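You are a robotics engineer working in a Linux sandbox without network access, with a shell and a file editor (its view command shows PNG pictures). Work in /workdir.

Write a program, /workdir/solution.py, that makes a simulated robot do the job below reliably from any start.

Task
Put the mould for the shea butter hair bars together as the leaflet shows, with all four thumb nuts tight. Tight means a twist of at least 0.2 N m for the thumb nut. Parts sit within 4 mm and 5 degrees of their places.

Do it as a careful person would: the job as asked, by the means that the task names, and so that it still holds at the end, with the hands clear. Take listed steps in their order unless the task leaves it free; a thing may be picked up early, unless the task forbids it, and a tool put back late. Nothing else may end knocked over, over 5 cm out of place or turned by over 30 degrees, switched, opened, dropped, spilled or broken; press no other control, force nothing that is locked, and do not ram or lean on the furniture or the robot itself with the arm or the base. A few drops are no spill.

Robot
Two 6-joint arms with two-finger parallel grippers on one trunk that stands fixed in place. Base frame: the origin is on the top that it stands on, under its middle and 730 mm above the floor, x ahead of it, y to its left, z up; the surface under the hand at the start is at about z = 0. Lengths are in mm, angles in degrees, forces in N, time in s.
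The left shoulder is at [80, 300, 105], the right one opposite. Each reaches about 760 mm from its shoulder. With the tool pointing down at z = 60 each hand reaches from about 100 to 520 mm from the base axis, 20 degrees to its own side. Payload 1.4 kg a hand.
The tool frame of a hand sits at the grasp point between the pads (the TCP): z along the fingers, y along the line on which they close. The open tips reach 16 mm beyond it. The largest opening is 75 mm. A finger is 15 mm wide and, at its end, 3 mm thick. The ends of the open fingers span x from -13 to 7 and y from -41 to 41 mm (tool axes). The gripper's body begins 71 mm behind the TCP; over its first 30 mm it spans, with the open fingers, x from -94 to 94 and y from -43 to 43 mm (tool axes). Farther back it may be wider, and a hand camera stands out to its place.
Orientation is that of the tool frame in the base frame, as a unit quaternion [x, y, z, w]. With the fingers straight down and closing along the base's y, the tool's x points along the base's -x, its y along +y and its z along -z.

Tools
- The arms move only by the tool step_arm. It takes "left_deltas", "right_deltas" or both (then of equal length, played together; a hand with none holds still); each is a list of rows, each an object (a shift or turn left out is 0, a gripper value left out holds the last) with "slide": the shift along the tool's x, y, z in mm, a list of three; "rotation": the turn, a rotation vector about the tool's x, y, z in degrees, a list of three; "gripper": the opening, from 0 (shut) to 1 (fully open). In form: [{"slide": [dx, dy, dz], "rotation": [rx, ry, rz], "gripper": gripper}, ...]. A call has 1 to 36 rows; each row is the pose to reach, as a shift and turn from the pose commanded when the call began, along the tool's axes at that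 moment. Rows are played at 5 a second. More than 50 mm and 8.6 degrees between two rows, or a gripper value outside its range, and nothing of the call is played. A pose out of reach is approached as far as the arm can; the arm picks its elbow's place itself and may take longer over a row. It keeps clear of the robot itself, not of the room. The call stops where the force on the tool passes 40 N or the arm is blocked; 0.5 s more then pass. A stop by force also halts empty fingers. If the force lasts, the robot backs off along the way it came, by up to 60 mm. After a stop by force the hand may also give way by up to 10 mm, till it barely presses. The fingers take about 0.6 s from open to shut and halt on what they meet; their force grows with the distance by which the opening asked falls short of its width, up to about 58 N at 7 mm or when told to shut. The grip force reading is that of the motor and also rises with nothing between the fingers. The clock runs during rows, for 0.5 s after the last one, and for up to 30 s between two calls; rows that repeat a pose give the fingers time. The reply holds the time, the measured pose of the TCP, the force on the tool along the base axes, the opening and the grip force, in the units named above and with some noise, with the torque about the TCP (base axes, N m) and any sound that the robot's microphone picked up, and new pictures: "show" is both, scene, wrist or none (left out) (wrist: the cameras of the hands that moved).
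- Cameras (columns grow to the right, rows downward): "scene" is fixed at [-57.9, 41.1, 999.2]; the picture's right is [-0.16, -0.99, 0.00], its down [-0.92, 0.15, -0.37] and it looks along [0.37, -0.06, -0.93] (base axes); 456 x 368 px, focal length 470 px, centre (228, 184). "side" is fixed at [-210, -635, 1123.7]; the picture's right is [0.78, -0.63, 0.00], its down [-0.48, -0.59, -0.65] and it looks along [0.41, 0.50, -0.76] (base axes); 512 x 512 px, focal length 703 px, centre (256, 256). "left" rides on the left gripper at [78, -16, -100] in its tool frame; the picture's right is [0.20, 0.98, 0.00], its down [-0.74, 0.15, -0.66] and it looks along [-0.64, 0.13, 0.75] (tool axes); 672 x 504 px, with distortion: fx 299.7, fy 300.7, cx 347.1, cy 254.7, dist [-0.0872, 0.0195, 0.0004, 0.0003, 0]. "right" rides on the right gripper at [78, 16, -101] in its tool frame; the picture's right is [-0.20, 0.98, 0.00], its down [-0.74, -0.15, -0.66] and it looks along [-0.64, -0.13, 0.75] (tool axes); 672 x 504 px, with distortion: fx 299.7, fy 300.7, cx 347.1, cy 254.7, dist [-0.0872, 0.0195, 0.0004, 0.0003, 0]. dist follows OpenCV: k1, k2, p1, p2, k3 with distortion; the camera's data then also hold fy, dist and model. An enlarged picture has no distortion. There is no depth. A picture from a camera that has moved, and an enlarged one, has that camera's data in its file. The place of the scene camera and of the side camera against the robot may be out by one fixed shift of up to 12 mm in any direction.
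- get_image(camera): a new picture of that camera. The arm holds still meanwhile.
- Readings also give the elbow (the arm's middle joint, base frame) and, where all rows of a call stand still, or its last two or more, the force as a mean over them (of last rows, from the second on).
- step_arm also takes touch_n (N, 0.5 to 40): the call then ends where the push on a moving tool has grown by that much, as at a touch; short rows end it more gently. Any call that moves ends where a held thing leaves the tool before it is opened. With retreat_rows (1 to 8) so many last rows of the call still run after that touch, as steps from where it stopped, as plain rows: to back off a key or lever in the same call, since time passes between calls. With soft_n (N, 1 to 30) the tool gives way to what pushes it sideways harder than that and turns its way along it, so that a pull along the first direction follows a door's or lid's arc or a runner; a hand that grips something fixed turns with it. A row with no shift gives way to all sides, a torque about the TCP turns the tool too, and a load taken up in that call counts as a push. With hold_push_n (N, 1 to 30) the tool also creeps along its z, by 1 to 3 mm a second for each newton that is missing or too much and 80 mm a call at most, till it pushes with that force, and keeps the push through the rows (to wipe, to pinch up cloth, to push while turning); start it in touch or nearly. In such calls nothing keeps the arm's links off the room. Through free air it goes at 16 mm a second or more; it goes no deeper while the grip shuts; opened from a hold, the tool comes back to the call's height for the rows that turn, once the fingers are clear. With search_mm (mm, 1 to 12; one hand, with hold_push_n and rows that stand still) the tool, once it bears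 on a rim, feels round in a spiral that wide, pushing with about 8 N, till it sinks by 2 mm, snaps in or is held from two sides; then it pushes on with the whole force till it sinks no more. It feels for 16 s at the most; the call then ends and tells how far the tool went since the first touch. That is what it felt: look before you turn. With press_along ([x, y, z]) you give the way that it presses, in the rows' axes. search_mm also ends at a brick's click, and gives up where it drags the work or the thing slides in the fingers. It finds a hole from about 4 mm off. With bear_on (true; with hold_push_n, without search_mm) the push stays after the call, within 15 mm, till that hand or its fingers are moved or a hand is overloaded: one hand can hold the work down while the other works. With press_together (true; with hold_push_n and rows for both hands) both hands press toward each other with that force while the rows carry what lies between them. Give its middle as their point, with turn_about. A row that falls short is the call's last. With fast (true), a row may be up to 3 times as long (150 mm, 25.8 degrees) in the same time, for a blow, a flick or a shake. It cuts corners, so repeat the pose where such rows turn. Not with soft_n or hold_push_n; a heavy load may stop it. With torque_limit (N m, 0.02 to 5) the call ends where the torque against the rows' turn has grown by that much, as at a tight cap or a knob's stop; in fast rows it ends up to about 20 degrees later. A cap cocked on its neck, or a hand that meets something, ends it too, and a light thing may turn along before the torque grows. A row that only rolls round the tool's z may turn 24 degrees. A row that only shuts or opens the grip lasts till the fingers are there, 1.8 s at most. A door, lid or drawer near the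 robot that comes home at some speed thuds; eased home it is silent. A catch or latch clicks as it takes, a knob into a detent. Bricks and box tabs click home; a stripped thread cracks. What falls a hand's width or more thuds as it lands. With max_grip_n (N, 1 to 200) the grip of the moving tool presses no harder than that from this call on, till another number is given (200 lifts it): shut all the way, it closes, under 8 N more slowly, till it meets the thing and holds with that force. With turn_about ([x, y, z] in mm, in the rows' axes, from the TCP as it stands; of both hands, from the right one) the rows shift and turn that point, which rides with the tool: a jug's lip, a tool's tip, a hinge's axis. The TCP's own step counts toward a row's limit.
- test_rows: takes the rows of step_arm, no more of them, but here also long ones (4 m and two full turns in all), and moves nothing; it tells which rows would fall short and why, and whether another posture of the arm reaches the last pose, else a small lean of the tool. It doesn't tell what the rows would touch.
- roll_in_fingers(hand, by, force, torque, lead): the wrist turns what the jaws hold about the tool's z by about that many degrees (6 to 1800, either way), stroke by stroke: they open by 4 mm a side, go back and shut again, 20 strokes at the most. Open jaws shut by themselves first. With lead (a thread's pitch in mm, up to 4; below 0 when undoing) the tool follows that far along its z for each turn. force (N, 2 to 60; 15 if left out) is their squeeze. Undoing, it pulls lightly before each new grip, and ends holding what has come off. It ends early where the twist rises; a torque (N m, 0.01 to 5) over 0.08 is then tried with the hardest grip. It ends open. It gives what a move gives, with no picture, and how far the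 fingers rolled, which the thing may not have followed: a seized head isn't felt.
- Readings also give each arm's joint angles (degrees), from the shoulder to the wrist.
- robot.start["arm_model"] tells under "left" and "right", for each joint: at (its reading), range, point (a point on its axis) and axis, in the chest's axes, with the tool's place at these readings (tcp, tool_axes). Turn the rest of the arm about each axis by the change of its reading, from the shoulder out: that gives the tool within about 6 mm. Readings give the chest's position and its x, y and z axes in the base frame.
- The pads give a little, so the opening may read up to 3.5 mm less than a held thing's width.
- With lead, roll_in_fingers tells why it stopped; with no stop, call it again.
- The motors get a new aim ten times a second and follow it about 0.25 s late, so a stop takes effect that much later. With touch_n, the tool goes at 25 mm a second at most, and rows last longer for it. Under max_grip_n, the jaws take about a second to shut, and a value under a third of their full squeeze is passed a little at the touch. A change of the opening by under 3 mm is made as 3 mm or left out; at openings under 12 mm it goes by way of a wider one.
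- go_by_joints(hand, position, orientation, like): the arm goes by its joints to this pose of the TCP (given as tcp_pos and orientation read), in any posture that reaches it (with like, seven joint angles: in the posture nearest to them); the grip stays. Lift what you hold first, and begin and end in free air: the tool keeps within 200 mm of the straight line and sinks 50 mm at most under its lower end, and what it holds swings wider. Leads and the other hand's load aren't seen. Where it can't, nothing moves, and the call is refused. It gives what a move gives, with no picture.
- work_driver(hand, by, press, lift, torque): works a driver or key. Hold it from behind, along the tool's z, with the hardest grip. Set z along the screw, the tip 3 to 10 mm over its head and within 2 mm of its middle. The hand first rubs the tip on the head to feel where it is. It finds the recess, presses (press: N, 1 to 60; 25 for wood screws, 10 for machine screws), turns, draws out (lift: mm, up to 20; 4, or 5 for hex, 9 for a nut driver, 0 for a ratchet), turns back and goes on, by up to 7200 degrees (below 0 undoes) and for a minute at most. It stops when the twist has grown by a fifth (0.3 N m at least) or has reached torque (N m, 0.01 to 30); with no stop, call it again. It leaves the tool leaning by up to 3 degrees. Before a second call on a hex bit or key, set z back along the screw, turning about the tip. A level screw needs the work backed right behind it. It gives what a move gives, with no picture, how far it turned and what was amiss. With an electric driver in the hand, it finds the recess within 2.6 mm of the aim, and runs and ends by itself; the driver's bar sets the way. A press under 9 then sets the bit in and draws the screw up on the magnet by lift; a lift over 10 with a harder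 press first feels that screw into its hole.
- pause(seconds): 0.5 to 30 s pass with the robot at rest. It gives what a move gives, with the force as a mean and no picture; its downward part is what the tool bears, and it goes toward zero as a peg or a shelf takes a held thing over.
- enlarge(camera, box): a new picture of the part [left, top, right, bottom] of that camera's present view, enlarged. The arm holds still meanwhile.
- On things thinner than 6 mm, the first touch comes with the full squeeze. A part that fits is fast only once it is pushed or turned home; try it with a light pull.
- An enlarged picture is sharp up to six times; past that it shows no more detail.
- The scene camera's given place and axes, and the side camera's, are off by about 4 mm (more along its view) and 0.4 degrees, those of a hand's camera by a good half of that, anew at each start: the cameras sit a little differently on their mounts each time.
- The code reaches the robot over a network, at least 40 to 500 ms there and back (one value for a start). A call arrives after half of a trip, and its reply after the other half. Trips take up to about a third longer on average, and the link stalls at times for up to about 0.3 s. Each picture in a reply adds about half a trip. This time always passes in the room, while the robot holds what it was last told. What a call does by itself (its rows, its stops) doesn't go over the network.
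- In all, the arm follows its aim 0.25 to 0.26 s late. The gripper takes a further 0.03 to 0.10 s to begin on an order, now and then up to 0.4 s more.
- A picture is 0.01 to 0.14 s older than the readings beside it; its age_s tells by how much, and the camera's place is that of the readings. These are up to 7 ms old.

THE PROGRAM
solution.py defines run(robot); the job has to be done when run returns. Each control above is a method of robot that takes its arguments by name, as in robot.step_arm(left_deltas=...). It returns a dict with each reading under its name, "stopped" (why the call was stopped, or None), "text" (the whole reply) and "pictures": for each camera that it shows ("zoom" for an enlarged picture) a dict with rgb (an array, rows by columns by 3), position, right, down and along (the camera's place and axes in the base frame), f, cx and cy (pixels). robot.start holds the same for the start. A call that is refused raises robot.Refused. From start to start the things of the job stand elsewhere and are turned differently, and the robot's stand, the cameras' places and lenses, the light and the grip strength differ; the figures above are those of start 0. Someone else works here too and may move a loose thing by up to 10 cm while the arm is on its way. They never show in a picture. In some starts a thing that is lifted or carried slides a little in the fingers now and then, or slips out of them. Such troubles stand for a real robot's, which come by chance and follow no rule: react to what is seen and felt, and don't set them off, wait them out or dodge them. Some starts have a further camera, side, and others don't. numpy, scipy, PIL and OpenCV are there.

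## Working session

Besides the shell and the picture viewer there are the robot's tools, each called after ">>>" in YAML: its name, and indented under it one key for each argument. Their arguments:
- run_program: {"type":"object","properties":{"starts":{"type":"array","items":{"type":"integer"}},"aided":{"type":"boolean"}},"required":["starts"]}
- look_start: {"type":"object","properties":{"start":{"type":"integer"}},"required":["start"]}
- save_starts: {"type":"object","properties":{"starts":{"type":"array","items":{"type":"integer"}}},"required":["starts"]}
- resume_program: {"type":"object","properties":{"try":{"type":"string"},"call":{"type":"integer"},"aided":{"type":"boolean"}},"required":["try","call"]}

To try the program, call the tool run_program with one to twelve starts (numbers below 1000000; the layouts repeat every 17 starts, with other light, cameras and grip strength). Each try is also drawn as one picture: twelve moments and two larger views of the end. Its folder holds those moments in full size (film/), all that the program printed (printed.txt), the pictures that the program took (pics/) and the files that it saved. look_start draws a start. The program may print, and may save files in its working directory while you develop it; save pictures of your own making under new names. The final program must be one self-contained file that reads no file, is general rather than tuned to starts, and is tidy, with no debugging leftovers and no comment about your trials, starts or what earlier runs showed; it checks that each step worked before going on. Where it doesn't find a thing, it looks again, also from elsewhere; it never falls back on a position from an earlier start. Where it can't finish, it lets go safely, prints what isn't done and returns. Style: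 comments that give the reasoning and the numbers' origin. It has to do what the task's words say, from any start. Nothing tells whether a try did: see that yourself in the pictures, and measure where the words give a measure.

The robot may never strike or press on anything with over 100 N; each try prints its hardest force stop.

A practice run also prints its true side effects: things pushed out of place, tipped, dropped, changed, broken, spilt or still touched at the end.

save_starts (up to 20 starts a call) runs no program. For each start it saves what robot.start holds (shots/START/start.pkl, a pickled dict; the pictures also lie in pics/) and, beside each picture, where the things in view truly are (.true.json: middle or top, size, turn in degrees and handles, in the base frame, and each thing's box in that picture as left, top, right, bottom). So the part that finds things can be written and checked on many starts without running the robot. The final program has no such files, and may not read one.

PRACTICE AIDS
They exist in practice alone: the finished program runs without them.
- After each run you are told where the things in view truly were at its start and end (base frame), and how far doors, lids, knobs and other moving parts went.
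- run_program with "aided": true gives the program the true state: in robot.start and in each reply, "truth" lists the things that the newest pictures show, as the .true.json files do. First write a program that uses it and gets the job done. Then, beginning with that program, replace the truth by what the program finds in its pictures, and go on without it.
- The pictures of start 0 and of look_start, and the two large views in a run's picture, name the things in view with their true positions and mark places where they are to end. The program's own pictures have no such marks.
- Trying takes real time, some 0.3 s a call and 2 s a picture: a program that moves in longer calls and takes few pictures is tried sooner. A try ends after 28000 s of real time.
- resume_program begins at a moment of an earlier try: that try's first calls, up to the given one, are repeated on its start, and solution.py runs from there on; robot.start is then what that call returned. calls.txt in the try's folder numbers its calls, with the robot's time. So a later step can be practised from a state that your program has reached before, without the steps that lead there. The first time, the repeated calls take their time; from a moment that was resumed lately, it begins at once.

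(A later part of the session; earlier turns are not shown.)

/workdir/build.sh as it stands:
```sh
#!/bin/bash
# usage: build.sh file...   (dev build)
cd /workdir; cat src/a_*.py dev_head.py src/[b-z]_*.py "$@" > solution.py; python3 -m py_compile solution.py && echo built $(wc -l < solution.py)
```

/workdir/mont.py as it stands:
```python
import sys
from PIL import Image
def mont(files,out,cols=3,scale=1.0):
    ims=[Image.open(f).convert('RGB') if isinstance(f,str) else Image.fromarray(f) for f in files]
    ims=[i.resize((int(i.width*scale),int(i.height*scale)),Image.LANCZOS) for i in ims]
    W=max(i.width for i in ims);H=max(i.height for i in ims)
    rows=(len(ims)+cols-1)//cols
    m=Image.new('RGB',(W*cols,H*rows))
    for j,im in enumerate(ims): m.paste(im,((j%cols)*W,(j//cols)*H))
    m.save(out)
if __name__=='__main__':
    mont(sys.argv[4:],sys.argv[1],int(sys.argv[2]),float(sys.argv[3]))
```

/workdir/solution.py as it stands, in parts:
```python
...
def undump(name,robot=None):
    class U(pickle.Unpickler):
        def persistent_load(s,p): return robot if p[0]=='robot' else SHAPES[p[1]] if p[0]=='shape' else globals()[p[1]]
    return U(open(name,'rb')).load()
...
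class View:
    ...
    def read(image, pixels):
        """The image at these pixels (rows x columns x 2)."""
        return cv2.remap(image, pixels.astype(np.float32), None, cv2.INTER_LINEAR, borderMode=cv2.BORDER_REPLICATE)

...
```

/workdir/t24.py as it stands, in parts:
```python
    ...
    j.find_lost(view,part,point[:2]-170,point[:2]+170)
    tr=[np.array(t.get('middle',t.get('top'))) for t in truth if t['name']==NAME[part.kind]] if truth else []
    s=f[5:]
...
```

```bash
cd /workdir; sed -n 351,700p src/i_*.py; cat dev_head.py r_full.py
```

```text
        if height < STUD_TOP + 0.5:
            arm.held, self.turning = None, (arm, nut)
            nut.put(self.base, shifted(self.on_stud, (height - self.on_stud[2, 3]) * UP), [0.2, 0.2, 1, 0.3, 0.3, 0])
        self.on_stud = None
        return arm.held is None

    def wind_back(self, arm, nut):
        """Opens the fingers and takes them back round a nut, 3 mm higher so that the tips clear the clamp bar.
        Returns how many degrees the next stroke has."""
        arm.grip(NUT_OPENING, relax=True)
        arm.regain()
        _, q, here = self.arc(arm, nut, nut.local, NUT_GRASP)
        back = q[here::-1] + 3 * self.shoulder(arm, arm.q, nut.pose())[0]
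        arm.follow([back[0], *back[3:-5:8], *back[-5::2], q[0], q[0]], fast=True)
        self.base.shove(1, 0.5)
        nut.loosen([0, 0, 0.5, 0, 0, 0])
        if not self.check(arm, nut):
            raise Trouble("the nut does not show on its stud")
        TRACE("say", f"wound back arc {2 * len(q)} nut {nut.local[2, 3] - RIM - BAR[2]:.1f} hand {(inverse(arm.tool.pose()) @ nut.pose())[:3, 3]} base {self.base.middle()} {yaw_of(self.base.pose()):.1f}")  # DBG
        return 2 * len(q)

    def spin(self, arm, nut):
        """One quick stroke. The call ends at 0.22 N m, though up to 20 degrees late; a grip of 40 N slips at
        about 0.55 N m and so spares the thread. Returns whether the nut resisted."""
        arm.grip(0, 40)
        _, q, here = self.arc(arm, nut, shifted(nut.local, -0.5 * UP), NUT_GRASP)
        path = np.array([*q[here + 1:here + 4:2], *q[here + 7:-5:6], *q[-5::2]])
        aims = arm.aims_for(path, np.sign(np.diff(path, axis=0, prepend=q[here:here + 1])))
        try:
            for half in np.array_split(aims, 2):    # a row's turn has to be under half a turn to tell its sense
                arm.play(half, fast=True, torque_limit=0.22)
                TRACE("say", f"spin lag {arm.aim - arm.reading} M {arm.reply[arm.name + '_moment']} width {arm.opening}")  # DBG
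        except Stopped:
            if arm.opening < NUT[0] - 6:
                raise
            return True
        return arm.reply[arm.name + "_moment"][2] > 0.25

    def tighten(self, arm, nut):
        """Twists with the hardest grip, 2 degrees at a time, and returns whether the nut has taken its torque."""
        arm.grip(0)
        _, q, here = self.arc(arm, nut, nut.local, NUT_GRASP)
        path, twists = q[here:here + 21] - q[here] + arm.q, []
        for before, goal in zip(path, path[1:]):
            senses = np.sign(goal - before) * (np.abs(goal - before) > 0.1)
            arm.play([arm.aims_for(goal, senses)] * 3)
            twists.append(arm.reply[arm.name + "_moment"][2])
            TRACE("say", f"twist {twists[-1]} lag {arm.aim - arm.reading} F {arm.reply[arm.name + '_contact_force']} M {arm.reply[arm.name + '_moment']} width {arm.opening} {arm.reply[arm.name + '_finger_force']}")  # DBG
            if twists[-1] > 0.55 or np.sum(np.array(twists) > 0.38) >= 5:
                return True
        return False

    def screw(self, arm, nut, firm):
        """Runs a nut that the fingers are at down its stud, stroke by stroke, and tightens it."""
        turn = 0
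        while turn < 4300:    # twice the six turns that take a nut from the stud's tip to its seat
            turn += self.wind_back(arm, nut)
            if not firm:
                firm = self.spin(arm, nut)
            elif self.tighten(arm, nut):
                break
            else:
                firm = False
        else:
            raise Trouble("the nut does not get tight")
        arm.grip(NUT_OPENING, relax=True)
        arm.go(Room(arm).column(arm.tool.pose(), arm.opening)[:2], 10, free=False)
        self.base.shove(1, 0.5)
        nut.loosen([0, 0, 0.5, 0, 0, 0])
        seen = self.check(arm, nut)
        TRACE("say", f"nut done {nut.local[2, 3] - RIM - BAR[2]:.1f}")  # DBG
        if not seen or nut.local[2, 3] > RIM + BAR[2] + 2:
            raise Trouble("the nut is stiff, but not down on the clamp bar")
        self.turning = None

    def go_on_screwing(self, arm, nut):
        """Comes back from above to a nut that is on its thread."""
        def above():
            return shifted(self.base.pose() @ self.arc(arm, nut, nut.local, NUT_GRASP)[0][0] @ NUT_GRASP, 20 * UP)

        self.withdraw(self.other(arm), self.other(arm).post)
        self.travel(arm, Room(arm).column(above(), NUT_OPENING)[-1], NUT_OPENING)
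        self.base.shove(3, 2)
        nut.loosen([0, 0, 2, 0, 0, 0])
        seen = self.check(arm, nut)
        self.descend(arm, above(), NUT_OPENING)
        if not (self.check(arm, nut) or seen):
            self.turning = None
            self.lose(nut)
            raise Trouble("the nut is not on its stud")
        self.screw(arm, nut, firm=True)

    def fetch_overturned(self, part):
        """Picks up a part that is not upright, if possible with the hand that need not put it in its place."""
        onward = [min(self.put_costs(arm, part.kind, place).min() for place in self.free_places(part.kind)) for arm in self.arms]
        costs = np.array([self.take_costs(arm, part) + min(cost, 15) for arm, cost in zip(self.arms, onward[::-1])])
        for a, g in cheapest(costs, 40):
            arm, grasps = self.arms[a], grasps_for(part)
            if (room_for_two(inverse(grasps.poses[g]), grasps.width, GRASPS[part.kind]).max() > HAND_GAP
                    and self.within_reach(arm, part, g, 4)):
                TRACE("say", f"fetch {part.kind} {arm.name} cost {costs[a, g]:.1f} grasp {grasps.poses[g][:3, 3]} {grasps.poses[g][:3, 2]}")  # DBG
                self.withdraw(self.other(arm), self.other(arm).post)
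                with self.shunning(part, arm, grasps, g):
                    return self.pick(arm, part, g)
        raise Trouble(f"no hand can take the {NAMES[part.kind]} as it lies")

    def meeting(self, giver, taker, costs):
        """A pose in the air for the giver's part, and the taker's grasp there, given the costs of its grasps."""
        part, random = giver.held, self.world.random
        grasps, back = GRASPS[part.kind].poses, pose((0, 0, -STAND_OFF))
        rooms = Room(giver, [taker]), Room(taker, [giver, part])

        def weigh(poses, g):
            tools = poses @ inverse(part.local), poses @ grasps[g]
            q = [arm.posture(np.array([T, T @ back])) for arm, T in zip((giver, taker), tools)]
            fit = np.flatnonzero(np.minimum(giver.leeway(q[0]), taker.leeway(q[1])).min(0) > 8)[:400]
            sums, balls = costs[g[fit]], []
            for room, postures in zip(rooms, q):
                postures = postures[:, fit]
                things, own, height = np.min(room.clearance(postures, 60), 1)
                sums = (sums + 20 * (ramp(things, 50, 10) + ramp(own, 30, 0) + ramp(height, CARRY_HEIGHT + 10, 60))
                        + (((postures[0] - room.arm.aside(-40)) / (60, 60, 60, 90, 50, 120)) ** 2).sum(1))
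                balls.append(room.arm.balls(postures[0], 60))
            for (some, radii), (others, _) in (balls, balls[::-1]):    # each arm against the other's links
                apart = np.linalg.norm(some[:, :, None] - others[:, None, -LINK_BALLS:], axis=-1).min(2) - radii - 48
                sums = sums + 20 * ramp(apart.min(1), 50, 0)
            order = np.argsort(sums)[:20]
            return poses[fit[order]], g[fit[order]], sums[order]

        poses = np.tile(np.eye(4), (30000, 1, 1))
        poses[:, :3, :3] = Rotation.from_quat(random.normal(size=(len(poses), 4))).as_matrix()
        poses[:, :3, 3] = random.normal((320, 0, 240), (50, 80, 40), (len(poses), 3))
        poses, g, sums = weigh(poses, random.choice(cheapest(costs, 12)[:, 0], len(poses)))
        for spread in (20, 12, 6) * (len(poses) > 0):
            shakes = [pose(*random.normal(0, (1.5 * spread, spread / 1.5), (3, 2)).T) for _ in range(20 * len(poses))]
            poses, g, sums = weigh(np.vstack([poses, np.repeat(poses, 20, 0) @ shakes]), np.r_[g, np.repeat(g, 20)])
        if not len(poses) or sums[0] - costs[g[0]] > 20:
            raise Trouble("the hands have no room to meet")
        TRACE("say", f"meeting cost {sums[0]:.1f} of which grasp {costs[g[0]]:.1f} at {poses[0][:3, 3]} up {poses[0][:3, 2].round(2).tolist()} grasp {grasps[g[0]][:3, 3]} {grasps[g[0]][:3, 2]}")  # DBG
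        return poses[0], g[0]

    def back_off(self, arm, opening):
        arm.regain()
        arm.grip(opening)
        arm.straight(arm.tool.pose() @ pose((0, 0, -STAND_OFF)), free=False)

    def hand_over(self, giver):
        """Turns a part the right way up by passing it to the other hand, which takes it by its top."""
        part, taker = giver.held, self.other(giver)
        grasps, places = GRASPS[part.kind], self.free_places(part.kind)
        self.withdraw(taker, taker.post)
        self.rise(giver)
        self.look(giver)
        put, gaps = np.array([self.put_costs(taker, part.kind, P) for P in places]), room_for_two(part.local, giver.opening, grasps)
        costs = put.min(0).clip(0, 12) + grasps.costs + self.shunned.get((part, taker, grasps), 0) + 8 * ramp(gaps, 20, 0) ** 2
        if gaps.max() < HAND_GAP - 3:
            raise Trouble(f"the other hand has no room on the {NAMES[part.kind]}")
        T, g = self.meeting(giver, taker, np.where(gaps >= min(HAND_GAP, gaps.max()), costs, np.inf))
        self.travel(giver, giver.posture(T @ inverse(part.local)))
        self.look(giver)
        opening = grasps.width + SPARE
        self.travel(taker, taker.posture(part.pose() @ grasps.poses[g] @ pose((0, 0, -STAND_OFF))), opening)
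        giver.tool.loosen([4, 4, 4, 1, 1, 1])    # no picture has yet shown the arms' errors in postures like these
        with self.shunning(part, taker, grasps, g):
            try:
                self.reach_across(taker, part, grasps.poses[g])
                self.seize(taker, part, grasps, g)
            except Trouble:
                self.back_off(taker, opening)
                raise
        giver.held = None
        self.errand = places[np.argmin(put[:, g])] if np.isfinite(put[:, g]).any() else None
        self.back_off(giver, giver.opening + SPARE)

    def reach_across(self, arm, part, grasp):
        """Brings the fingers along their length to a part in the other hand, looking again at each stage."""
        for back in (STAND_OFF, 65, 35, 0):
            for _ in range(4):
                part.loosen([0.5] * 6)
                measure(self.world, view := arm.view(), [part])
                TRACE("view", self, view, "own")  # DBG
                if not part.agrees() and (part.in_view() or back < STAND_OFF):
                    raise Trouble(f"the {NAMES[part.kind]} does not show in the other hand")
                goal = part.pose() @ grasp @ pose((0, 0, -back))
                distance, angle = gap(goal, arm.tool.pose())
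                TRACE("say", f"reach across {back} off {(inverse(goal) @ arm.tool.pose())[:3, 3]} {angle:.1f} match {part.match:.2f}")  # DBG
                if distance < 2 + back / 15 and angle < 3:
                    break
                arm.straight(goal, 8)

    def recover(self):
        """After a trouble: sees what the hands still hold, and lifts them clear."""
        for arm in self.arms:
            arm.regain()
            if arm.held and self.on_stud is not None and arm.opening > arm.least:
                self.stays(arm)
            part = arm.held
            if self.turning and self.turning[0] is arm:
                arm.grip(NUT_OPENING, relax=True)
            elif part:
                self.on_stud = None
                self.look(arm)
                if arm.opening < arm.least or not (part.agrees() or self.slid_far(arm)):
                    print(f"the {NAMES[part.kind]} has left the {arm.name} hand")
                    TRACE("say", f"DROPPED {part.kind} at {part.middle()}")  # DBG
                    arm.held = None
                    self.lose(part)
                    arm.grip(min(FULLY_OPEN, arm.opening + SPARE))
                else:
                    self.draw_out(arm, 0)
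            self.rise(arm)

    def slid_far(self, arm):
        """Looks for a part that is still between the fingers, but has turned in them or slid along them."""
        part, view = arm.held, arm.view()
        saved, best, best_state, start = self.world.save(), 0, None, part.local
        for turn, slide in itertools.product(range(-60, 61, 15), (0, 8)):
            part.put(arm.tool, pose((0, 0, 8 + slide), (0, turn, 0)) @ shifted(start, -8 * UP))
            part.loosen([6, 0.3, 6, 0.3, 6, 0.3], parents_axes=True)
            measure(self.world, view, [part])
            if part.agrees() and part.evidence > best:
                best, best_state = part.evidence, self.world.save()
            self.world.restore(saved)
        self.world.restore(best_state or saved)
        return best_state is not None

    @contextlib.contextmanager
    def shunning(self, part, arm, grasps, g):
        """If what is done with a grasp fails, makes that grasp and those much like it dearer."""
        try:
            yield
        except Trouble:
            alike = np.linalg.norm(turn_of(inverse(grasps.poses[g]) @ grasps.poses), axis=1) < 15
            self.shunned[part, arm, grasps] = self.shunned.get((part, arm, grasps), 0) + 3 * alike + 3 * (np.arange(len(alike)) == g)
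            raise

    def lay_aside(self, arm):
        """Stands what a hand holds on a bare spot of the table."""
        part = arm.held
        put = np.min([[self.put_costs(each, part.kind, P) for each in self.arms] for P in self.free_places(part.kind)], 0)
        spots, onward = self.spots(part, put)
        costs = onward.clip(0, 99) + Room(arm, loaded=False).costs(arm.opening, spots @ inverse(part.local), 20)
        if not np.isfinite(costs).any():
            raise Trouble(f"there is no room for the {NAMES[part.kind]} on the table")
        self.set_down(arm, spots[np.argmin(costs)])

    def take_stock(self, part):
        """Counts a part that has been found again as in its place if it is there, or as on its stud."""
        local, kind = inverse(self.base.pose()) @ part.pose(), part.kind
        for place in self.free_places(kind):
            off = local[:3, 3] - place[:3, 3]
            if kind == "nut" and np.linalg.norm(off[:2]) < 3 and off[2] > -3 and local[2, 2] > 0.98:
                self.turning = min(self.arms, key=lambda arm: self.put_costs(arm, kind, place).min()), part
                return part.put(self.base, shifted(place, off[2] * UP), [0.2, 0.2, 2, 0.3, 0.3, 0])
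            for P in turned(kind, place):
                if np.all(np.less(gap(P, local), (3.5, 4))):
                    return part.put(self.base, P, [0.7, 0.6, 0.1, 0.3, 0.05, 0.4])

    def step(self, kind):
        """Moves one part on: to its place, to the other hand, or to a spot from where it can be taken better."""
        if self.turning:
            return self.go_on_screwing(*self.turning)
        for arm in self.arms:
            if arm.held and arm.held.local[2, 2] > -0.4:    # the fingers do not come from its top
                return self.hand_over(arm)
            if arm.held:    # after a trouble or a hand-over: once as it is, then with a fresh grasp
                place, self.errand = self.errand, None
                self.withdraw(self.other(arm), self.other(arm).post)
                return self.lay_aside(arm) if place is None else self.insert(arm, place)
        for part in list(self.lost):
            self.hunt(part)
            del self.lost[part], self.empty[:]
            return self.take_stock(part)
        if self.missing():
            self.survey()
        self.choose_posts()
        for part in self.parts:
            if part.kind == kind and not grasps_for(part).upright:
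                return self.fetch_overturned(part)
        part, arm, grasp, place, spot = self.plan(kind)
        self.errand, watcher = place if spot is None else None, self.other(arm)
        self.withdraw(watcher, watcher.post)
        self.sight(watcher, self.base)
        with self.shunning(part, arm, GRASPS[kind], grasp):
            self.pick(arm, part, grasp)
            return self.insert(arm, place) if spot is None else self.set_down(arm, spot)

    def undone(self, kind):
        return len(self.free_places(kind)) + (kind == "nut" and self.turning is not None)

    def assemble(self):
        for kind, places in STEPS.items():
            steps, troubled = 2 * len(places) + 14, False    # two grasps for each part, and some more for troubles
            while self.undone(kind):
                TRACE("checkpoint", self, kind)  # DBG
                if not steps:
                    raise Hopeless(f"too many troubles with the {NAMES[kind]}")
                steps -= 1
                try:
                    if troubled:
                        self.recover()
                    troubled = False
                    self.step(kind)
                except Trouble as trouble:
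                    print(f"{trouble}; trying again")
                    TRACE("say", f"TROUBLE {trouble}")  # DBG
                    troubled = True

    def finish(self):
        """Puts down what a hand still holds, takes both hands away from the work, and tells how the job stands."""
        for arm in self.arms:
            try:
                self.recover()
                if arm.held:
                    self.lay_aside(arm)
                self.withdraw(arm, arm.post)
            except Trouble as trouble:
                print(trouble)
                if arm.held:
                    arm.grip(FULLY_OPEN / 2)
                    arm.held = None
        left = [f"{self.undone(kind)} x {NAMES[kind]}" for kind in STEPS if self.undone(kind)]
        print("not done: " + ", ".join(left) if left else "the mould is together and its four nuts are tight")
import gc, pickle, os, time, sys, traceback, io
LOG=[]; DEV={'calls':0,'t':0,'f':None,'on':False,'replies':[],'t0':time.time(),'limit':6300}
np.set_printoptions(precision=1,suppress=True,linewidth=200)
class Rec:
    def __init__(s,robot): s.robot=robot; s.start=robot.start; s.Refused=robot.Refused
    def __getattr__(s,name):
        f=getattr(s.robot,name)
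        def call(**k):
            if time.time()-DEV['t0']>DEV['limit']: print('WALL LIMIT'); raise SystemExit
            r=f(**k); DEV['calls']+=1; DEV['t']=r.get('time_s',DEV['t'])
            if name in('get_image','enlarge'):
                for p in r['pictures'].values(): p['ordinal']=sum(x[0] in('get_image','enlarge') for x in DEV['replies'])
            DEV['replies'].append((name,k,{a:b for a,b in r.items() if a!='pictures'}))
            if r.get('stopped') or 'sound' in r['text'] or 'heard' in r['text'] or name not in('step_arm','get_image','enlarge','go_by_joints'): TRACE('say',name+' -> '+' | '.join(l for l in r['text'].split('\n') if not l.startswith(('left_','right_','chest','time_s'))))
            return r
        return call
class Pk(pickle.Pickler):
    def persistent_id(s,o):
        if isinstance(o,Rec): return ('robot',)
        if isinstance(o,Shape): return ('shape',[k for k,v in SHAPES.items() if v is o][0])
        if isinstance(o,type) and globals().get(o.__name__) is o and o.__module__==Rec.__module__: return ('class',o.__name__)
def dump(o,name):
    with open(name,'wb') as f: Pk(f).dump(o)
def undump(name,robot=None):
    class U(pickle.Unpickler):
        def persistent_load(s,p): return robot if p[0]=='robot' else SHAPES[p[1]] if p[0]=='shape' else globals()[p[1]]
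    return U(open(name,'rb')).load()
def TRACE(tag,*a):
    if not DEV['on']:
        LOG.append((tag,)+a); return
    if DEV['f'] is None: DEV['f']=open('log.txt','w')
    if tag=='say': print('%4d %6.1f'%(DEV['calls'],DEV['t']),*a,file=DEV['f'],flush=True)
    elif tag=='view':
        gc.collect(); b,v,name=a; im=v.rgb.copy(); m=getattr(v,'marks',None)
        if name in('find','refind'):
            th=b.world.present(); keep=[(t.count,t.match,t.fill) for t in th]; judge(b.world,v,th); m=v.marks
            for t,k in zip(th,keep): t.count,t.match,t.fill=k
        if name in('watch','own'): DEV.setdefault('keep',[]).append((DEV['calls'],name,v.ordinal,v.focal,v.centre,v.dist,v.camera.pose(),[(t.kind,t.pose(),t.match) for t in v.all],[(a.name,a.q.copy(),a.tool.local.copy(),a.opening) for a in b.arms],~b.world.arms[0].hides(v.camera,m.where) if 0 else None))
        if m is not None:
            for u,f in zip(m.pixels[m.on_edge],m.found[m.on_edge]): cv2.circle(im,(int(u[0]*16),int(u[1]*16)),12,(0,255,0) if f>.5 else (255,0,0),-1,cv2.LINE_AA,4)
        cv2.imwrite('o%04d%s.jpg'%(DEV['calls'],name[0] if name in('watch','again','refind') else ''),im[...,::-1],[cv2.IMWRITE_JPEG_QUALITY,88])
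        TRACE('say','  view',name,' '.join('%s%d/%d/%d'%(t.kind[:2],t.count,100*t.match,100*t.fill) for t in b.world.present() if t.count and (t in m.things or t in getattr(v,'all',()))))
    elif tag=='checkpoint':
        ov=a[0].overview; 
        if ov is not None: ov.kept={}; ov.marks=None; sm=ov.smooth; ov.smooth=None
        for arm in a[0].arms: arm.first_view.smooth=None; arm.first_view.rgb=None
        if ov is not None: ov.smooth=sm
    elif tag in('move','follow'):
        s=a[0]; LOG.append((tag,s.name,DEV['calls'],s.reading.copy(),s.aim.copy(),s.q.copy(),s.reply[s.name+'_contact_force'],s.reply[s.name+'_moment'])+a[1:])
def restore_job(name,robot=None):
    j=undump(name,robot)
    if j.overview is not None: j.overview.smooth=cv2.GaussianBlur(j.overview.rgb.astype(np.float32),(0,0),0.7)
    return j
def save(): pickle.dump((LOG,DEV['replies'],DEV.get('keep')),open('log.pkl','wb'))
def dev_run(robot,body):
    DEV['on']=True; pickle.dump({k:v for k,v in robot.start.items() if k!='pictures'},open('start.pkl','wb'))
    try: body(Rec(robot))
    except SystemExit: print('exit')
    except Exception: print(traceback.format_exc()[-600:]); TRACE('say',traceback.format_exc())
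    finally: save(); print('calls',DEV['calls'],'time',DEV['t'],'cpu %.0f'%time.process_time())
def run(robot):
    def body(robot):
        j=Job(robot)
        try:
            j.park(); j.assemble()
        except (Hopeless,Trouble) as e: print(e); TRACE('say','HOPELESS',e)
        j.finish()
    dev_run(robot,body)
```

```bash
cd /workdir; ls runs/018_*/snap*.pkl runs/017_*/snap*.pkl | wc -l; ls runs/018_*/snap*.pkl runs/017_*/snap*.pkl; cat r_drop2.py; python3 - <<'E'
import glob
exec(open('solution.py').read())
f=sorted(glob.glob('runs/018_*/snap*R_1.pkl'))[0]
j,arm,part,point,pic,truth=undump(f)
print(truth[:3]); print(set(t['name'] for t in truth))
E
```

```text
171
runs/017_start0/snap0nut_0.pkl
runs/017_start0/snap1wall_0.pkl
runs/017_start0/snap1wall_1.pkl
runs/017_start0/snap2bar_0.pkl
runs/017_start0/snap2bar_1.pkl
runs/017_start1/snap0nut_0.pkl
runs/017_start1/snap0nut_1.pkl
runs/017_start1/snap1wall_0.pkl
runs/017_start1/snap1wall_1.pkl
runs/017_start1/snap2bar_0.pkl
runs/017_start1/snap2bar_1.pkl
runs/017_start11/snap0nut_0.pkl
runs/017_start11/snap0nut_1.pkl
runs/017_start11/snap1wall_0.pkl
runs/017_start11/snap1wall_1.pkl
runs/017_start11/snap2bar_0.pkl
runs/017_start11/snap2bar_1.pkl
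runs/017_start13/snap0nut_0.pkl
runs/017_start13/snap0nut_1.pkl
runs/017_start13/snap1wall_0.pkl
runs/017_start13/snap1wall_1.pkl
runs/017_start13/snap2bar_0.pkl
runs/017_start13/snap2bar_1.pkl
runs/017_start2/snap0nut_0.pkl
runs/017_start2/snap0nut_1.pkl
runs/017_start2/snap1wall_0.pkl
runs/017_start2/snap1wall_1.pkl
runs/017_start2/snap2bar_0.pkl
runs/017_start2/snap2bar_1.pkl
runs/017_start4/snap1wall_0.pkl
runs/017_start4/snap1wall_1.pkl
runs/017_start4/snap2bar_0.pkl
runs/017_start4/snap2bar_1.pkl
runs/017_start4/snap3nut_0.pkl
runs/017_start4/snap3nut_1.pkl
runs/017_start4/snap4end_0.pkl
runs/017_start4/snap4end_1.pkl
runs/017_start5/snap0nut_0.pkl
runs/017_start5/snap0nut_1.pkl
runs/017_start5/snap1wall_0.pkl
runs/017_start5/snap1wall_1.pkl
runs/017_start5/snap2bar_0.pkl
runs/017_start5/snap2bar_1.pkl
runs/017_start6/snap0nut_0.pkl
runs/017_start6/snap1wall_0.pkl
runs/017_start6/snap1wall_1.pkl
runs/017_start6/snap2bar_0.pkl
runs/017_start6/snap2bar_1.pkl
runs/017_start7/snap0nut_0.pkl
runs/017_start7/snap0nut_1.pkl
runs/017_start7/snap1wall_0.pkl
runs/017_start7/snap1wall_1.pkl
runs/017_start7/snap2bar_0.pkl
runs/017_start9/snap0nut_0.pkl
runs/017_start9/snap0nut_1.pkl
runs/017_start9/snap1wall_0.pkl
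runs/017_start9/snap2bar_0.pkl
runs/017_start9/snap2bar_1.pkl
runs/018_start0/snap0end_0.pkl
runs/018_start0/snap1endR_0.pkl
runs/018_start0/snap1endR_1.pkl
runs/018_start0/snap1endR_2.pkl
runs/018_start0/snap2long_0.pkl
runs/018_start0/snap3cross_0.pkl
runs/018_start0/snap3cross_1.pkl
runs/018_start1/snap0end_0.pkl
runs/018_start1/snap0end_1.pkl
runs/018_start1/snap1endR_0.pkl
runs/018_start1/snap1endR_1.pkl
runs/018_start1/snap1endR_2.pkl
runs/018_start1/snap2long_0.pkl
runs/018_start1/snap2long_1.pkl
runs/018_start1/snap3cross_0.pkl
runs/018_start1/snap3cross_1.pkl
runs/018_start1/snap4crossR_0.pkl
runs/018_start1/snap4crossR_1.pkl
runs/018_start1/snap4crossR_2.pkl
runs/018_start11/snap0end_0.pkl
runs/018_start11/snap0end_1.pkl
runs/018_start11/snap1end_0.pkl
runs/018_start11/snap1end_1.pkl
runs/018_start11/snap2longR_0.pkl
runs/018_start11/snap2longR_1.pkl
runs/018_start11/snap2longR_2.pkl
runs/018_start11/snap3cross_0.pkl
runs/018_start11/snap3cross_1.pkl
runs/018_start11/snap4cross_0.pkl
runs/018_start11/snap4cross_1.pkl
runs/018_start11/snap5crossR_0.pkl
runs/018_start2/snap0end_0.pkl
runs/018_start2/snap0end_1.pkl
runs/018_start2/snap1end_0.pkl
runs/018_start2/snap1end_1.pkl
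runs/018_start2/snap2longR_0.pkl
runs/018_start2/snap2longR_1.pkl
runs/018_start2/snap2longR_2.pkl
runs/018_start2/snap3cross_0.pkl
runs/018_start2/snap3cross_1.pkl
runs/018_start2/snap4cross_0.pkl
runs/018_start2/snap4cross_1.pkl
runs/018_start2/snap5crossR_0.pkl
runs/018_start2/snap5crossR_1.pkl
runs/018_start2/snap5crossR_2.pkl
runs/018_start3/snap0end_0.pkl
runs/018_start3/snap0end_1.pkl
runs/018_start3/snap1end_0.pkl
runs/018_start3/snap1end_1.pkl
runs/018_start3/snap2longR_0.pkl
runs/018_start3/snap2longR_1.pkl
runs/018_start3/snap2longR_2.pkl
runs/018_start3/snap3cross_0.pkl
runs/018_start3/snap3cross_1.pkl
runs/018_start3/snap4cross_0.pkl
runs/018_start3/snap4cross_1.pkl
runs/018_start3/snap5crossR_0.pkl
runs/018_start3/snap5crossR_1.pkl
runs/018_start3/snap5crossR_2.pkl
runs/018_start4/snap0end_0.pkl
runs/018_start4/snap0end_1.pkl
runs/018_start4/snap1end_0.pkl
runs/018_start4/snap1end_1.pkl
runs/018_start4/snap2longR_0.pkl
runs/018_start4/snap2longR_1.pkl
runs/018_start4/snap2longR_2.pkl
runs/018_start4/snap3cross_0.pkl
runs/018_start4/snap3cross_1.pkl
runs/018_start4/snap4cross_0.pkl
runs/018_start4/snap4cross_1.pkl
runs/018_start4/snap5crossR_0.pkl
runs/018_start4/snap5crossR_1.pkl
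runs/018_start4/snap5crossR_2.pkl
runs/018_start5/snap0end_0.pkl
runs/018_start5/snap1end_0.pkl
runs/018_start5/snap1end_1.pkl
runs/018_start5/snap2longR_0.pkl
runs/018_start5/snap2longR_1.pkl
runs/018_start5/snap2longR_2.pkl
runs/018_start5/snap3cross_0.pkl
runs/018_start5/snap3cross_1.pkl
runs/018_start5/snap4cross_0.pkl
runs/018_start5/snap4cross_1.pkl
runs/018_start5/snap5crossR_0.pkl
runs/018_start6/snap0endR_0.pkl
runs/018_start6/snap0endR_1.pkl
runs/018_start6/snap0endR_2.pkl
runs/018_start6/snap1end_0.pkl
runs/018_start6/snap1end_1.pkl
runs/018_start6/snap2long_0.pkl
runs/018_start6/snap2long_1.pkl
runs/018_start7/snap0end_0.pkl
runs/018_start7/snap1end_0.pkl
runs/018_start7/snap1end_1.pkl
runs/018_start7/snap2longR_0.pkl
runs/018_start7/snap2longR_1.pkl
runs/018_start7/snap2longR_2.pkl
runs/018_start7/snap3cross_0.pkl
runs/018_start7/snap3cross_1.pkl
runs/018_start7/snap4cross_0.pkl
runs/018_start7/snap4cross_1.pkl
runs/018_start7/snap5crossR_0.pkl
runs/018_start7/snap5crossR_1.pkl
runs/018_start7/snap5crossR_2.pkl
runs/018_start9/snap0endR_0.pkl
runs/018_start9/snap0endR_1.pkl
runs/018_start9/snap0endR_2.pkl
runs/018_start9/snap1end_0.pkl
runs/018_start9/snap2long_0.pkl
runs/018_start9/snap2long_1.pkl
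runs/018_start9/snap3crossR_0.pkl
runs/018_start9/snap3crossR_1.pkl
runs/018_start9/snap3crossR_2.pkl
def vantage(j,point,used,arms):
    tools=shifted(GRASPS["nut"].poses,(*point[:2],0))@pose((50,0,-150)); best=None
    for arm in arms:
        q=arm.posture(tools); eyes=(tools@arm.camera.local)[:,:3,3]; rays=eyes-point; rays/=np.linalg.norm(rays,axis=1)[:,None]
        room=Room(arm,planning=True); costs=room.strain(q,75)+6*ramp(rays[:,2],0.95,0.6)
        for u in used: costs=costs+8*ramp(rays@u,0.8,1)
        ok=np.isfinite(costs); costs[ok]+=np.where(room.clearance(q[ok],75)[2]>96,0,np.inf)
        i=np.argmin(costs)
        if best is None or costs[i]<best[0]: best=costs[i],arm,q[i],rays[i]
    return best
def snap(j,arm,part,point,tag):
    r=j.robot.get_image(camera=arm.name); ov=j.overview; j.overview=None
    for a in j.arms: a.first_view.smooth=None; a.first_view.rgb=None; a.first_view.kept={}; a.first_view.marks=None
    dump((j,arm,part,point,r['pictures'][arm.name],r.get('truth')),'snap%s.pkl'%tag); j.overview=ov
    cv2.imwrite('snap%s.jpg'%tag,r['pictures'][arm.name]['rgb'][...,::-1])
def run(robot):
    def body(robot):
        j=Job(robot); j.park(); j.survey()
        k=int(abs(robot.start['left_tcp_pos'][0]*10+robot.start['right_tcp_pos'][1]*10))%3
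        rack=['end','end','long','cross','cross','cross']
        seq=[(x,i not in (k,3+k)) for i,x in enumerate(rack[:4+k])]
        print('k',k); gone=[]; fp=j.free_places
        for n,(kind,away) in enumerate(seq):
          try:
            j.choose_posts(); parts=j.parts; j.parts=[p for p in parts if p not in gone]
            j.free_places=lambda kind: fp(kind)[:sum(p.kind==kind for p in j.parts)]
            try: part,arm,g,place,spot=j.plan(kind)
            finally: j.parts=parts; del j.free_places
            j.withdraw(j.other(arm),j.other(arm).post); j.pick(arm,part,g); j.rise(arm)
            if away:
                spots,onward=j.spots(part,np.zeros((2,len(GRASPS[kind].poses))))
                costs=Room(arm,loaded=False).costs(kind,spots@inverse(part.local),20)
                for p in gone: costs=costs+20*ramp(np.linalg.norm(spots[:,:2,3]-p.middle()[:2],axis=1),150,0)
                j.bring(arm,[spots[np.argmin(costs)]],20)
            point=part.middle()*(1,1,0); arm.held=None; j.lose(part); gone.append(part); arm.grip(75)
            snap(j,arm,part,point,'%d%s%s_0'%(n,kind,'' if away else 'R')); used=[unit(arm.camera.pose()[:3,3]-point)]
            for v in (1,2)[:1+(not away)]:
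                c,_,q,ray=vantage(j,point,used,[arm])
                if np.isfinite(c): j.travel(arm,q); used.append(ray); snap(j,arm,part,point,'%d%s%s_%d'%(n,kind,'' if away else 'R',v))
          except Trouble as e: print(kind,e); j.recover()
    dev_run(robot,body)
[{'name': 'long mould wall', 'centre': [338.0, 268.0, 23.0], 'size': [222.0, 20.0, 45.0], 'yaw': 92.0, 'tilt': 0, 'foot_top_z': [0.0, 45.0]}, {'name': 'mould end wall', 'centre': [166.0, -386.0, 23.0], 'size': [96.0, 8.0, 45.0], 'yaw': 95.0, 'tilt': 0, 'foot_top_z': [0.0, 45.0]}, {'name': 'clamp bar', 'centre': [133.0, -36.0, 7.0], 'size': [134.0, 28.0, 14.0], 'yaw': 103.0, 'tilt': 0, 'foot_top_z': [0.0, 14.0]}]
{'large hair roller', 'long mould wall', 'clamp bar', 'cross divider', 'mould end wall', 'slotted block', 'long divider', 'thumb nut'}
```

```bash
cd /workdir; sed -i "s/t.get('middle',t.get('top'))/t['centre']/" t24.py; ./build.sh r_full.py; time python3 t24.py 'runs/018_*/snap*R_[12].pkl' 2>&1 | cut -c1-220
```

```text
built 2560
1 [3.7 3.5 3.4 3.3 3.3 3.2 2.9 2.9]
2 [7.3 7.3 6.9 6.9 6.9 6.9 6.8 6.8]
018_start0/snap1endR_1.pkl off [-2.4 -1.8 -0.2] z 19.8 up [-0.99, 0.15, -0.0] match 0.99 ev [13.5, 12.8, 11.1, 10.9, 9.4] 2.4s
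018_start0/snap1endR_2.pkl off [-2.4 -0.8 -0.2] z 19.8 up [-0.99, 0.16, 0.0] match 0.95 ev [16.7, 16.1, 12.5, 12.2, 10.9] 3.7s
018_start1/snap1endR_1.pkl off [ 0.3  6.9 -0.5] z 22.5 up [-0.0, 0.0, 1.0] match 0.95 ev [25.0, 21.6, 18.0, 13.5, 10.9] 3.6s
018_start1/snap1endR_2.pkl off [-3.   7.2 -0.2] z 19.8 up [-0.99, 0.15, -0.0] match 0.97 ev [10.3, 7.5, 6.0, 5.2, 5.0] 3.4s
018_start1/snap4crossR_1.pkl off [-3.   6.6 10.8] z 45.8 up [-0.0, 0.0, 1.0] match 0.88 ev [21.1, 20.7, 18.8, 17.6, 11.5] 2.9s
018_start1/snap4crossR_2.pkl off [-4.4  4.8 -0. ] z 35.0 up [0.0, -0.0, 1.0] match 0.78 ev [17.0, 11.0, 8.5, 6.9, 6.2] 3.7s
018_start11/snap2longR_1.pkl off [-3.5 11.6 -0.2] z 17.8 up [0.99, -0.13, -0.02] match 1.00 ev [47.0, 44.4, 28.4, 25.2, 23.7] 3.4s
018_start11/snap2longR_2.pkl off [-0.8 12.   6.9] z 24.9 up [0.93, -0.12, -0.35] match 0.93 ev [41.5, 34.5, 32.8, 22.8, 18.5] 3.4s
018_start2/snap2longR_1.pkl off [-17.  -12.9  -0. ] z 27.0 up [0.0, 0.0, 1.0] match 1.00 ev [17.9, 17.8, 14.4, 14.3, 12.8] 2.8s
018_start2/snap2longR_2.pkl off [-19.6 -14.5  -0. ] z 27.0 up [0.0, -0.0, 1.0] match 0.90 ev [39.0, 36.6, 26.9, 24.4, 17.6] 3.2s
018_start2/snap5crossR_1.pkl off [-15.6 -13.    0. ] z 30.0 up [-0.0, -0.0, 1.0] match 0.88 ev [24.8, 24.1, 22.8, 20.4, 15.3] 2.8s
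018_start2/snap5crossR_2.pkl off [-17.8 -12.2  -0. ] z 35.0 up [0.0, -0.0, 1.0] match 0.89 ev [24.7, 19.8, 19.4, 19.4, 15.4] 3.3s
018_start3/snap2longR_1.pkl off [ 7.9  4.6 -0.1] z 26.9 up [0.0, 0.0, 1.0] match 0.96 ev [33.0, 32.6, 26.8, 26.4, 21.7] 3.4s
018_start3/snap2longR_2.pkl off [ 7.5  4.6 -0.1] z 26.9 up [-0.0, 0.0, 1.0] match 0.95 ev [47.8, 37.3, 31.2, 20.6, 16.3] 3.1s
018_start3/snap5crossR_1.pkl off [ 7.7  3.4 -0.5] z 1.5 up [-0.13, 0.99, 0.0] match 1.00 ev [40.1, 31.3, 24.5, 19.6, 17.1] 3.1s
018_start3/snap5crossR_2.pkl off [ 6.1  4.9 -0.5] z 1.5 up [-0.13, 0.99, -0.0] match 0.97 ev [31.6, 25.1, 14.0, 8.8, 7.6] 2.1s
018_start4/snap2longR_1.pkl off [0.9 9.  8.5] z 35.5 up [-0.44, -0.19, 0.88] match 0.83 ev [27.6, 23.3, 21.4, 14.4, 12.7] 2.9s
018_start4/snap2longR_2.pkl off [-3.3  2.  -0.9] z 26.1 up [0.21, 0.09, 0.97] match 1.00 ev [38.0, 37.2, 35.2, 34.6, 29.9] 3.5s
018_start4/snap5crossR_1.pkl off [-3.2  0.6 10.8] z 45.8 up [0.0, 0.0, 1.0] match 0.83 ev [16.4, 15.9, 15.5, 14.4, 12.5] 2.5s
018_start4/snap5crossR_2.pkl off [-5.2  2.2 -0. ] z 30.0 up [0.0, 0.0, 1.0] match 1.00 ev [56.8, 45.2, 31.1, 25.5, 24.7] 3.1s
018_start5/snap2longR_1.pkl off [-10.1   5.4  -0.2] z 26.8 up [0.0, 0.0, 1.0] match 0.98 ev [38.3, 29.5, 28.0, 20.0, 18.3] 3.1s
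018_start5/snap2longR_2.pkl off [-10.4   5.2  -0.2] z 26.8 up [0.0, 0.0, 1.0] match 0.92 ev [41.6, 28.9, 25.7, 24.4, 22.9] 4.1s
018_start6/snap0endR_1.pkl off [ 4.9 -0.6  6.5] z 34.5 up [-0.7, -0.1, 0.71] match 0.91 ev [10.2, 8.0, 7.7, 7.0, 5.4] 3.1s
018_start6/snap0endR_2.pkl off [-21.9  -5.3  -8.2] z 19.8 up [-0.99, -0.15, 0.0] match 0.86 ev [10.5, 9.8, 9.1, 8.3, 7.4] 2.9s
018_start7/snap2longR_1.pkl off [ 8.8 -7.9  1. ] z 39.0 up [-0.23, 0.06, 0.97] match 0.77 ev [18.7, 13.7, 12.3, 12.1, 9.1] 3.0s
018_start7/snap2longR_2.pkl off [ 7.8 -8.8 -0.2] z 37.8 up [-0.0, 0.0, 1.0] match 0.95 ev [51.0, 43.4, 42.4, 18.0, 15.6] 2.8s
018_start7/snap5crossR_1.pkl off [ 7.  -7.9 -0.1] z 17.9 up [-1.0, -0.04, -0.01] match 1.00 ev [37.4, 34.5, 25.8, 14.0, 12.9] 2.5s
018_start7/snap5crossR_2.pkl off [ 7.8 -8.2 -0.7] z 17.3 up [-1.0, -0.04, 0.0] match 1.00 ev [29.8, 23.9, 18.6, 12.9, 12.3] 2.8s
018_start9/snap0endR_1.pkl off [13.4 -5.4  9.6] z 34.6 up [-0.71, -0.05, 0.71] match 0.76 ev [16.8, 15.6, 14.8, 13.1, 12.8] 2.3s
018_start9/snap0endR_2.pkl off [-2.3 -7.8  1.7] z 29.7 up [0.14, -0.03, 0.99] match 0.79 ev [12.6, 10.7, 9.9, 8.9, 6.9] 2.3s
018_start9/snap3crossR_1.pkl off [12.  -6.9 -0.7] z 17.3 up [-1.0, 0.03, 0.0] match 1.00 ev [35.5, 28.4, 23.6, 17.4, 15.6] 2.0s
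018_start9/snap3crossR_2.pkl off [12.5 -7.5 -0.7] z 17.3 up [-1.0, 0.02, 0.0] match 0.86 ev [28.9, 24.6, 20.5, 17.0, 13.7] 2.0s
real	1m37.540s
user	2m57.479s
sys	0m1.435s
```

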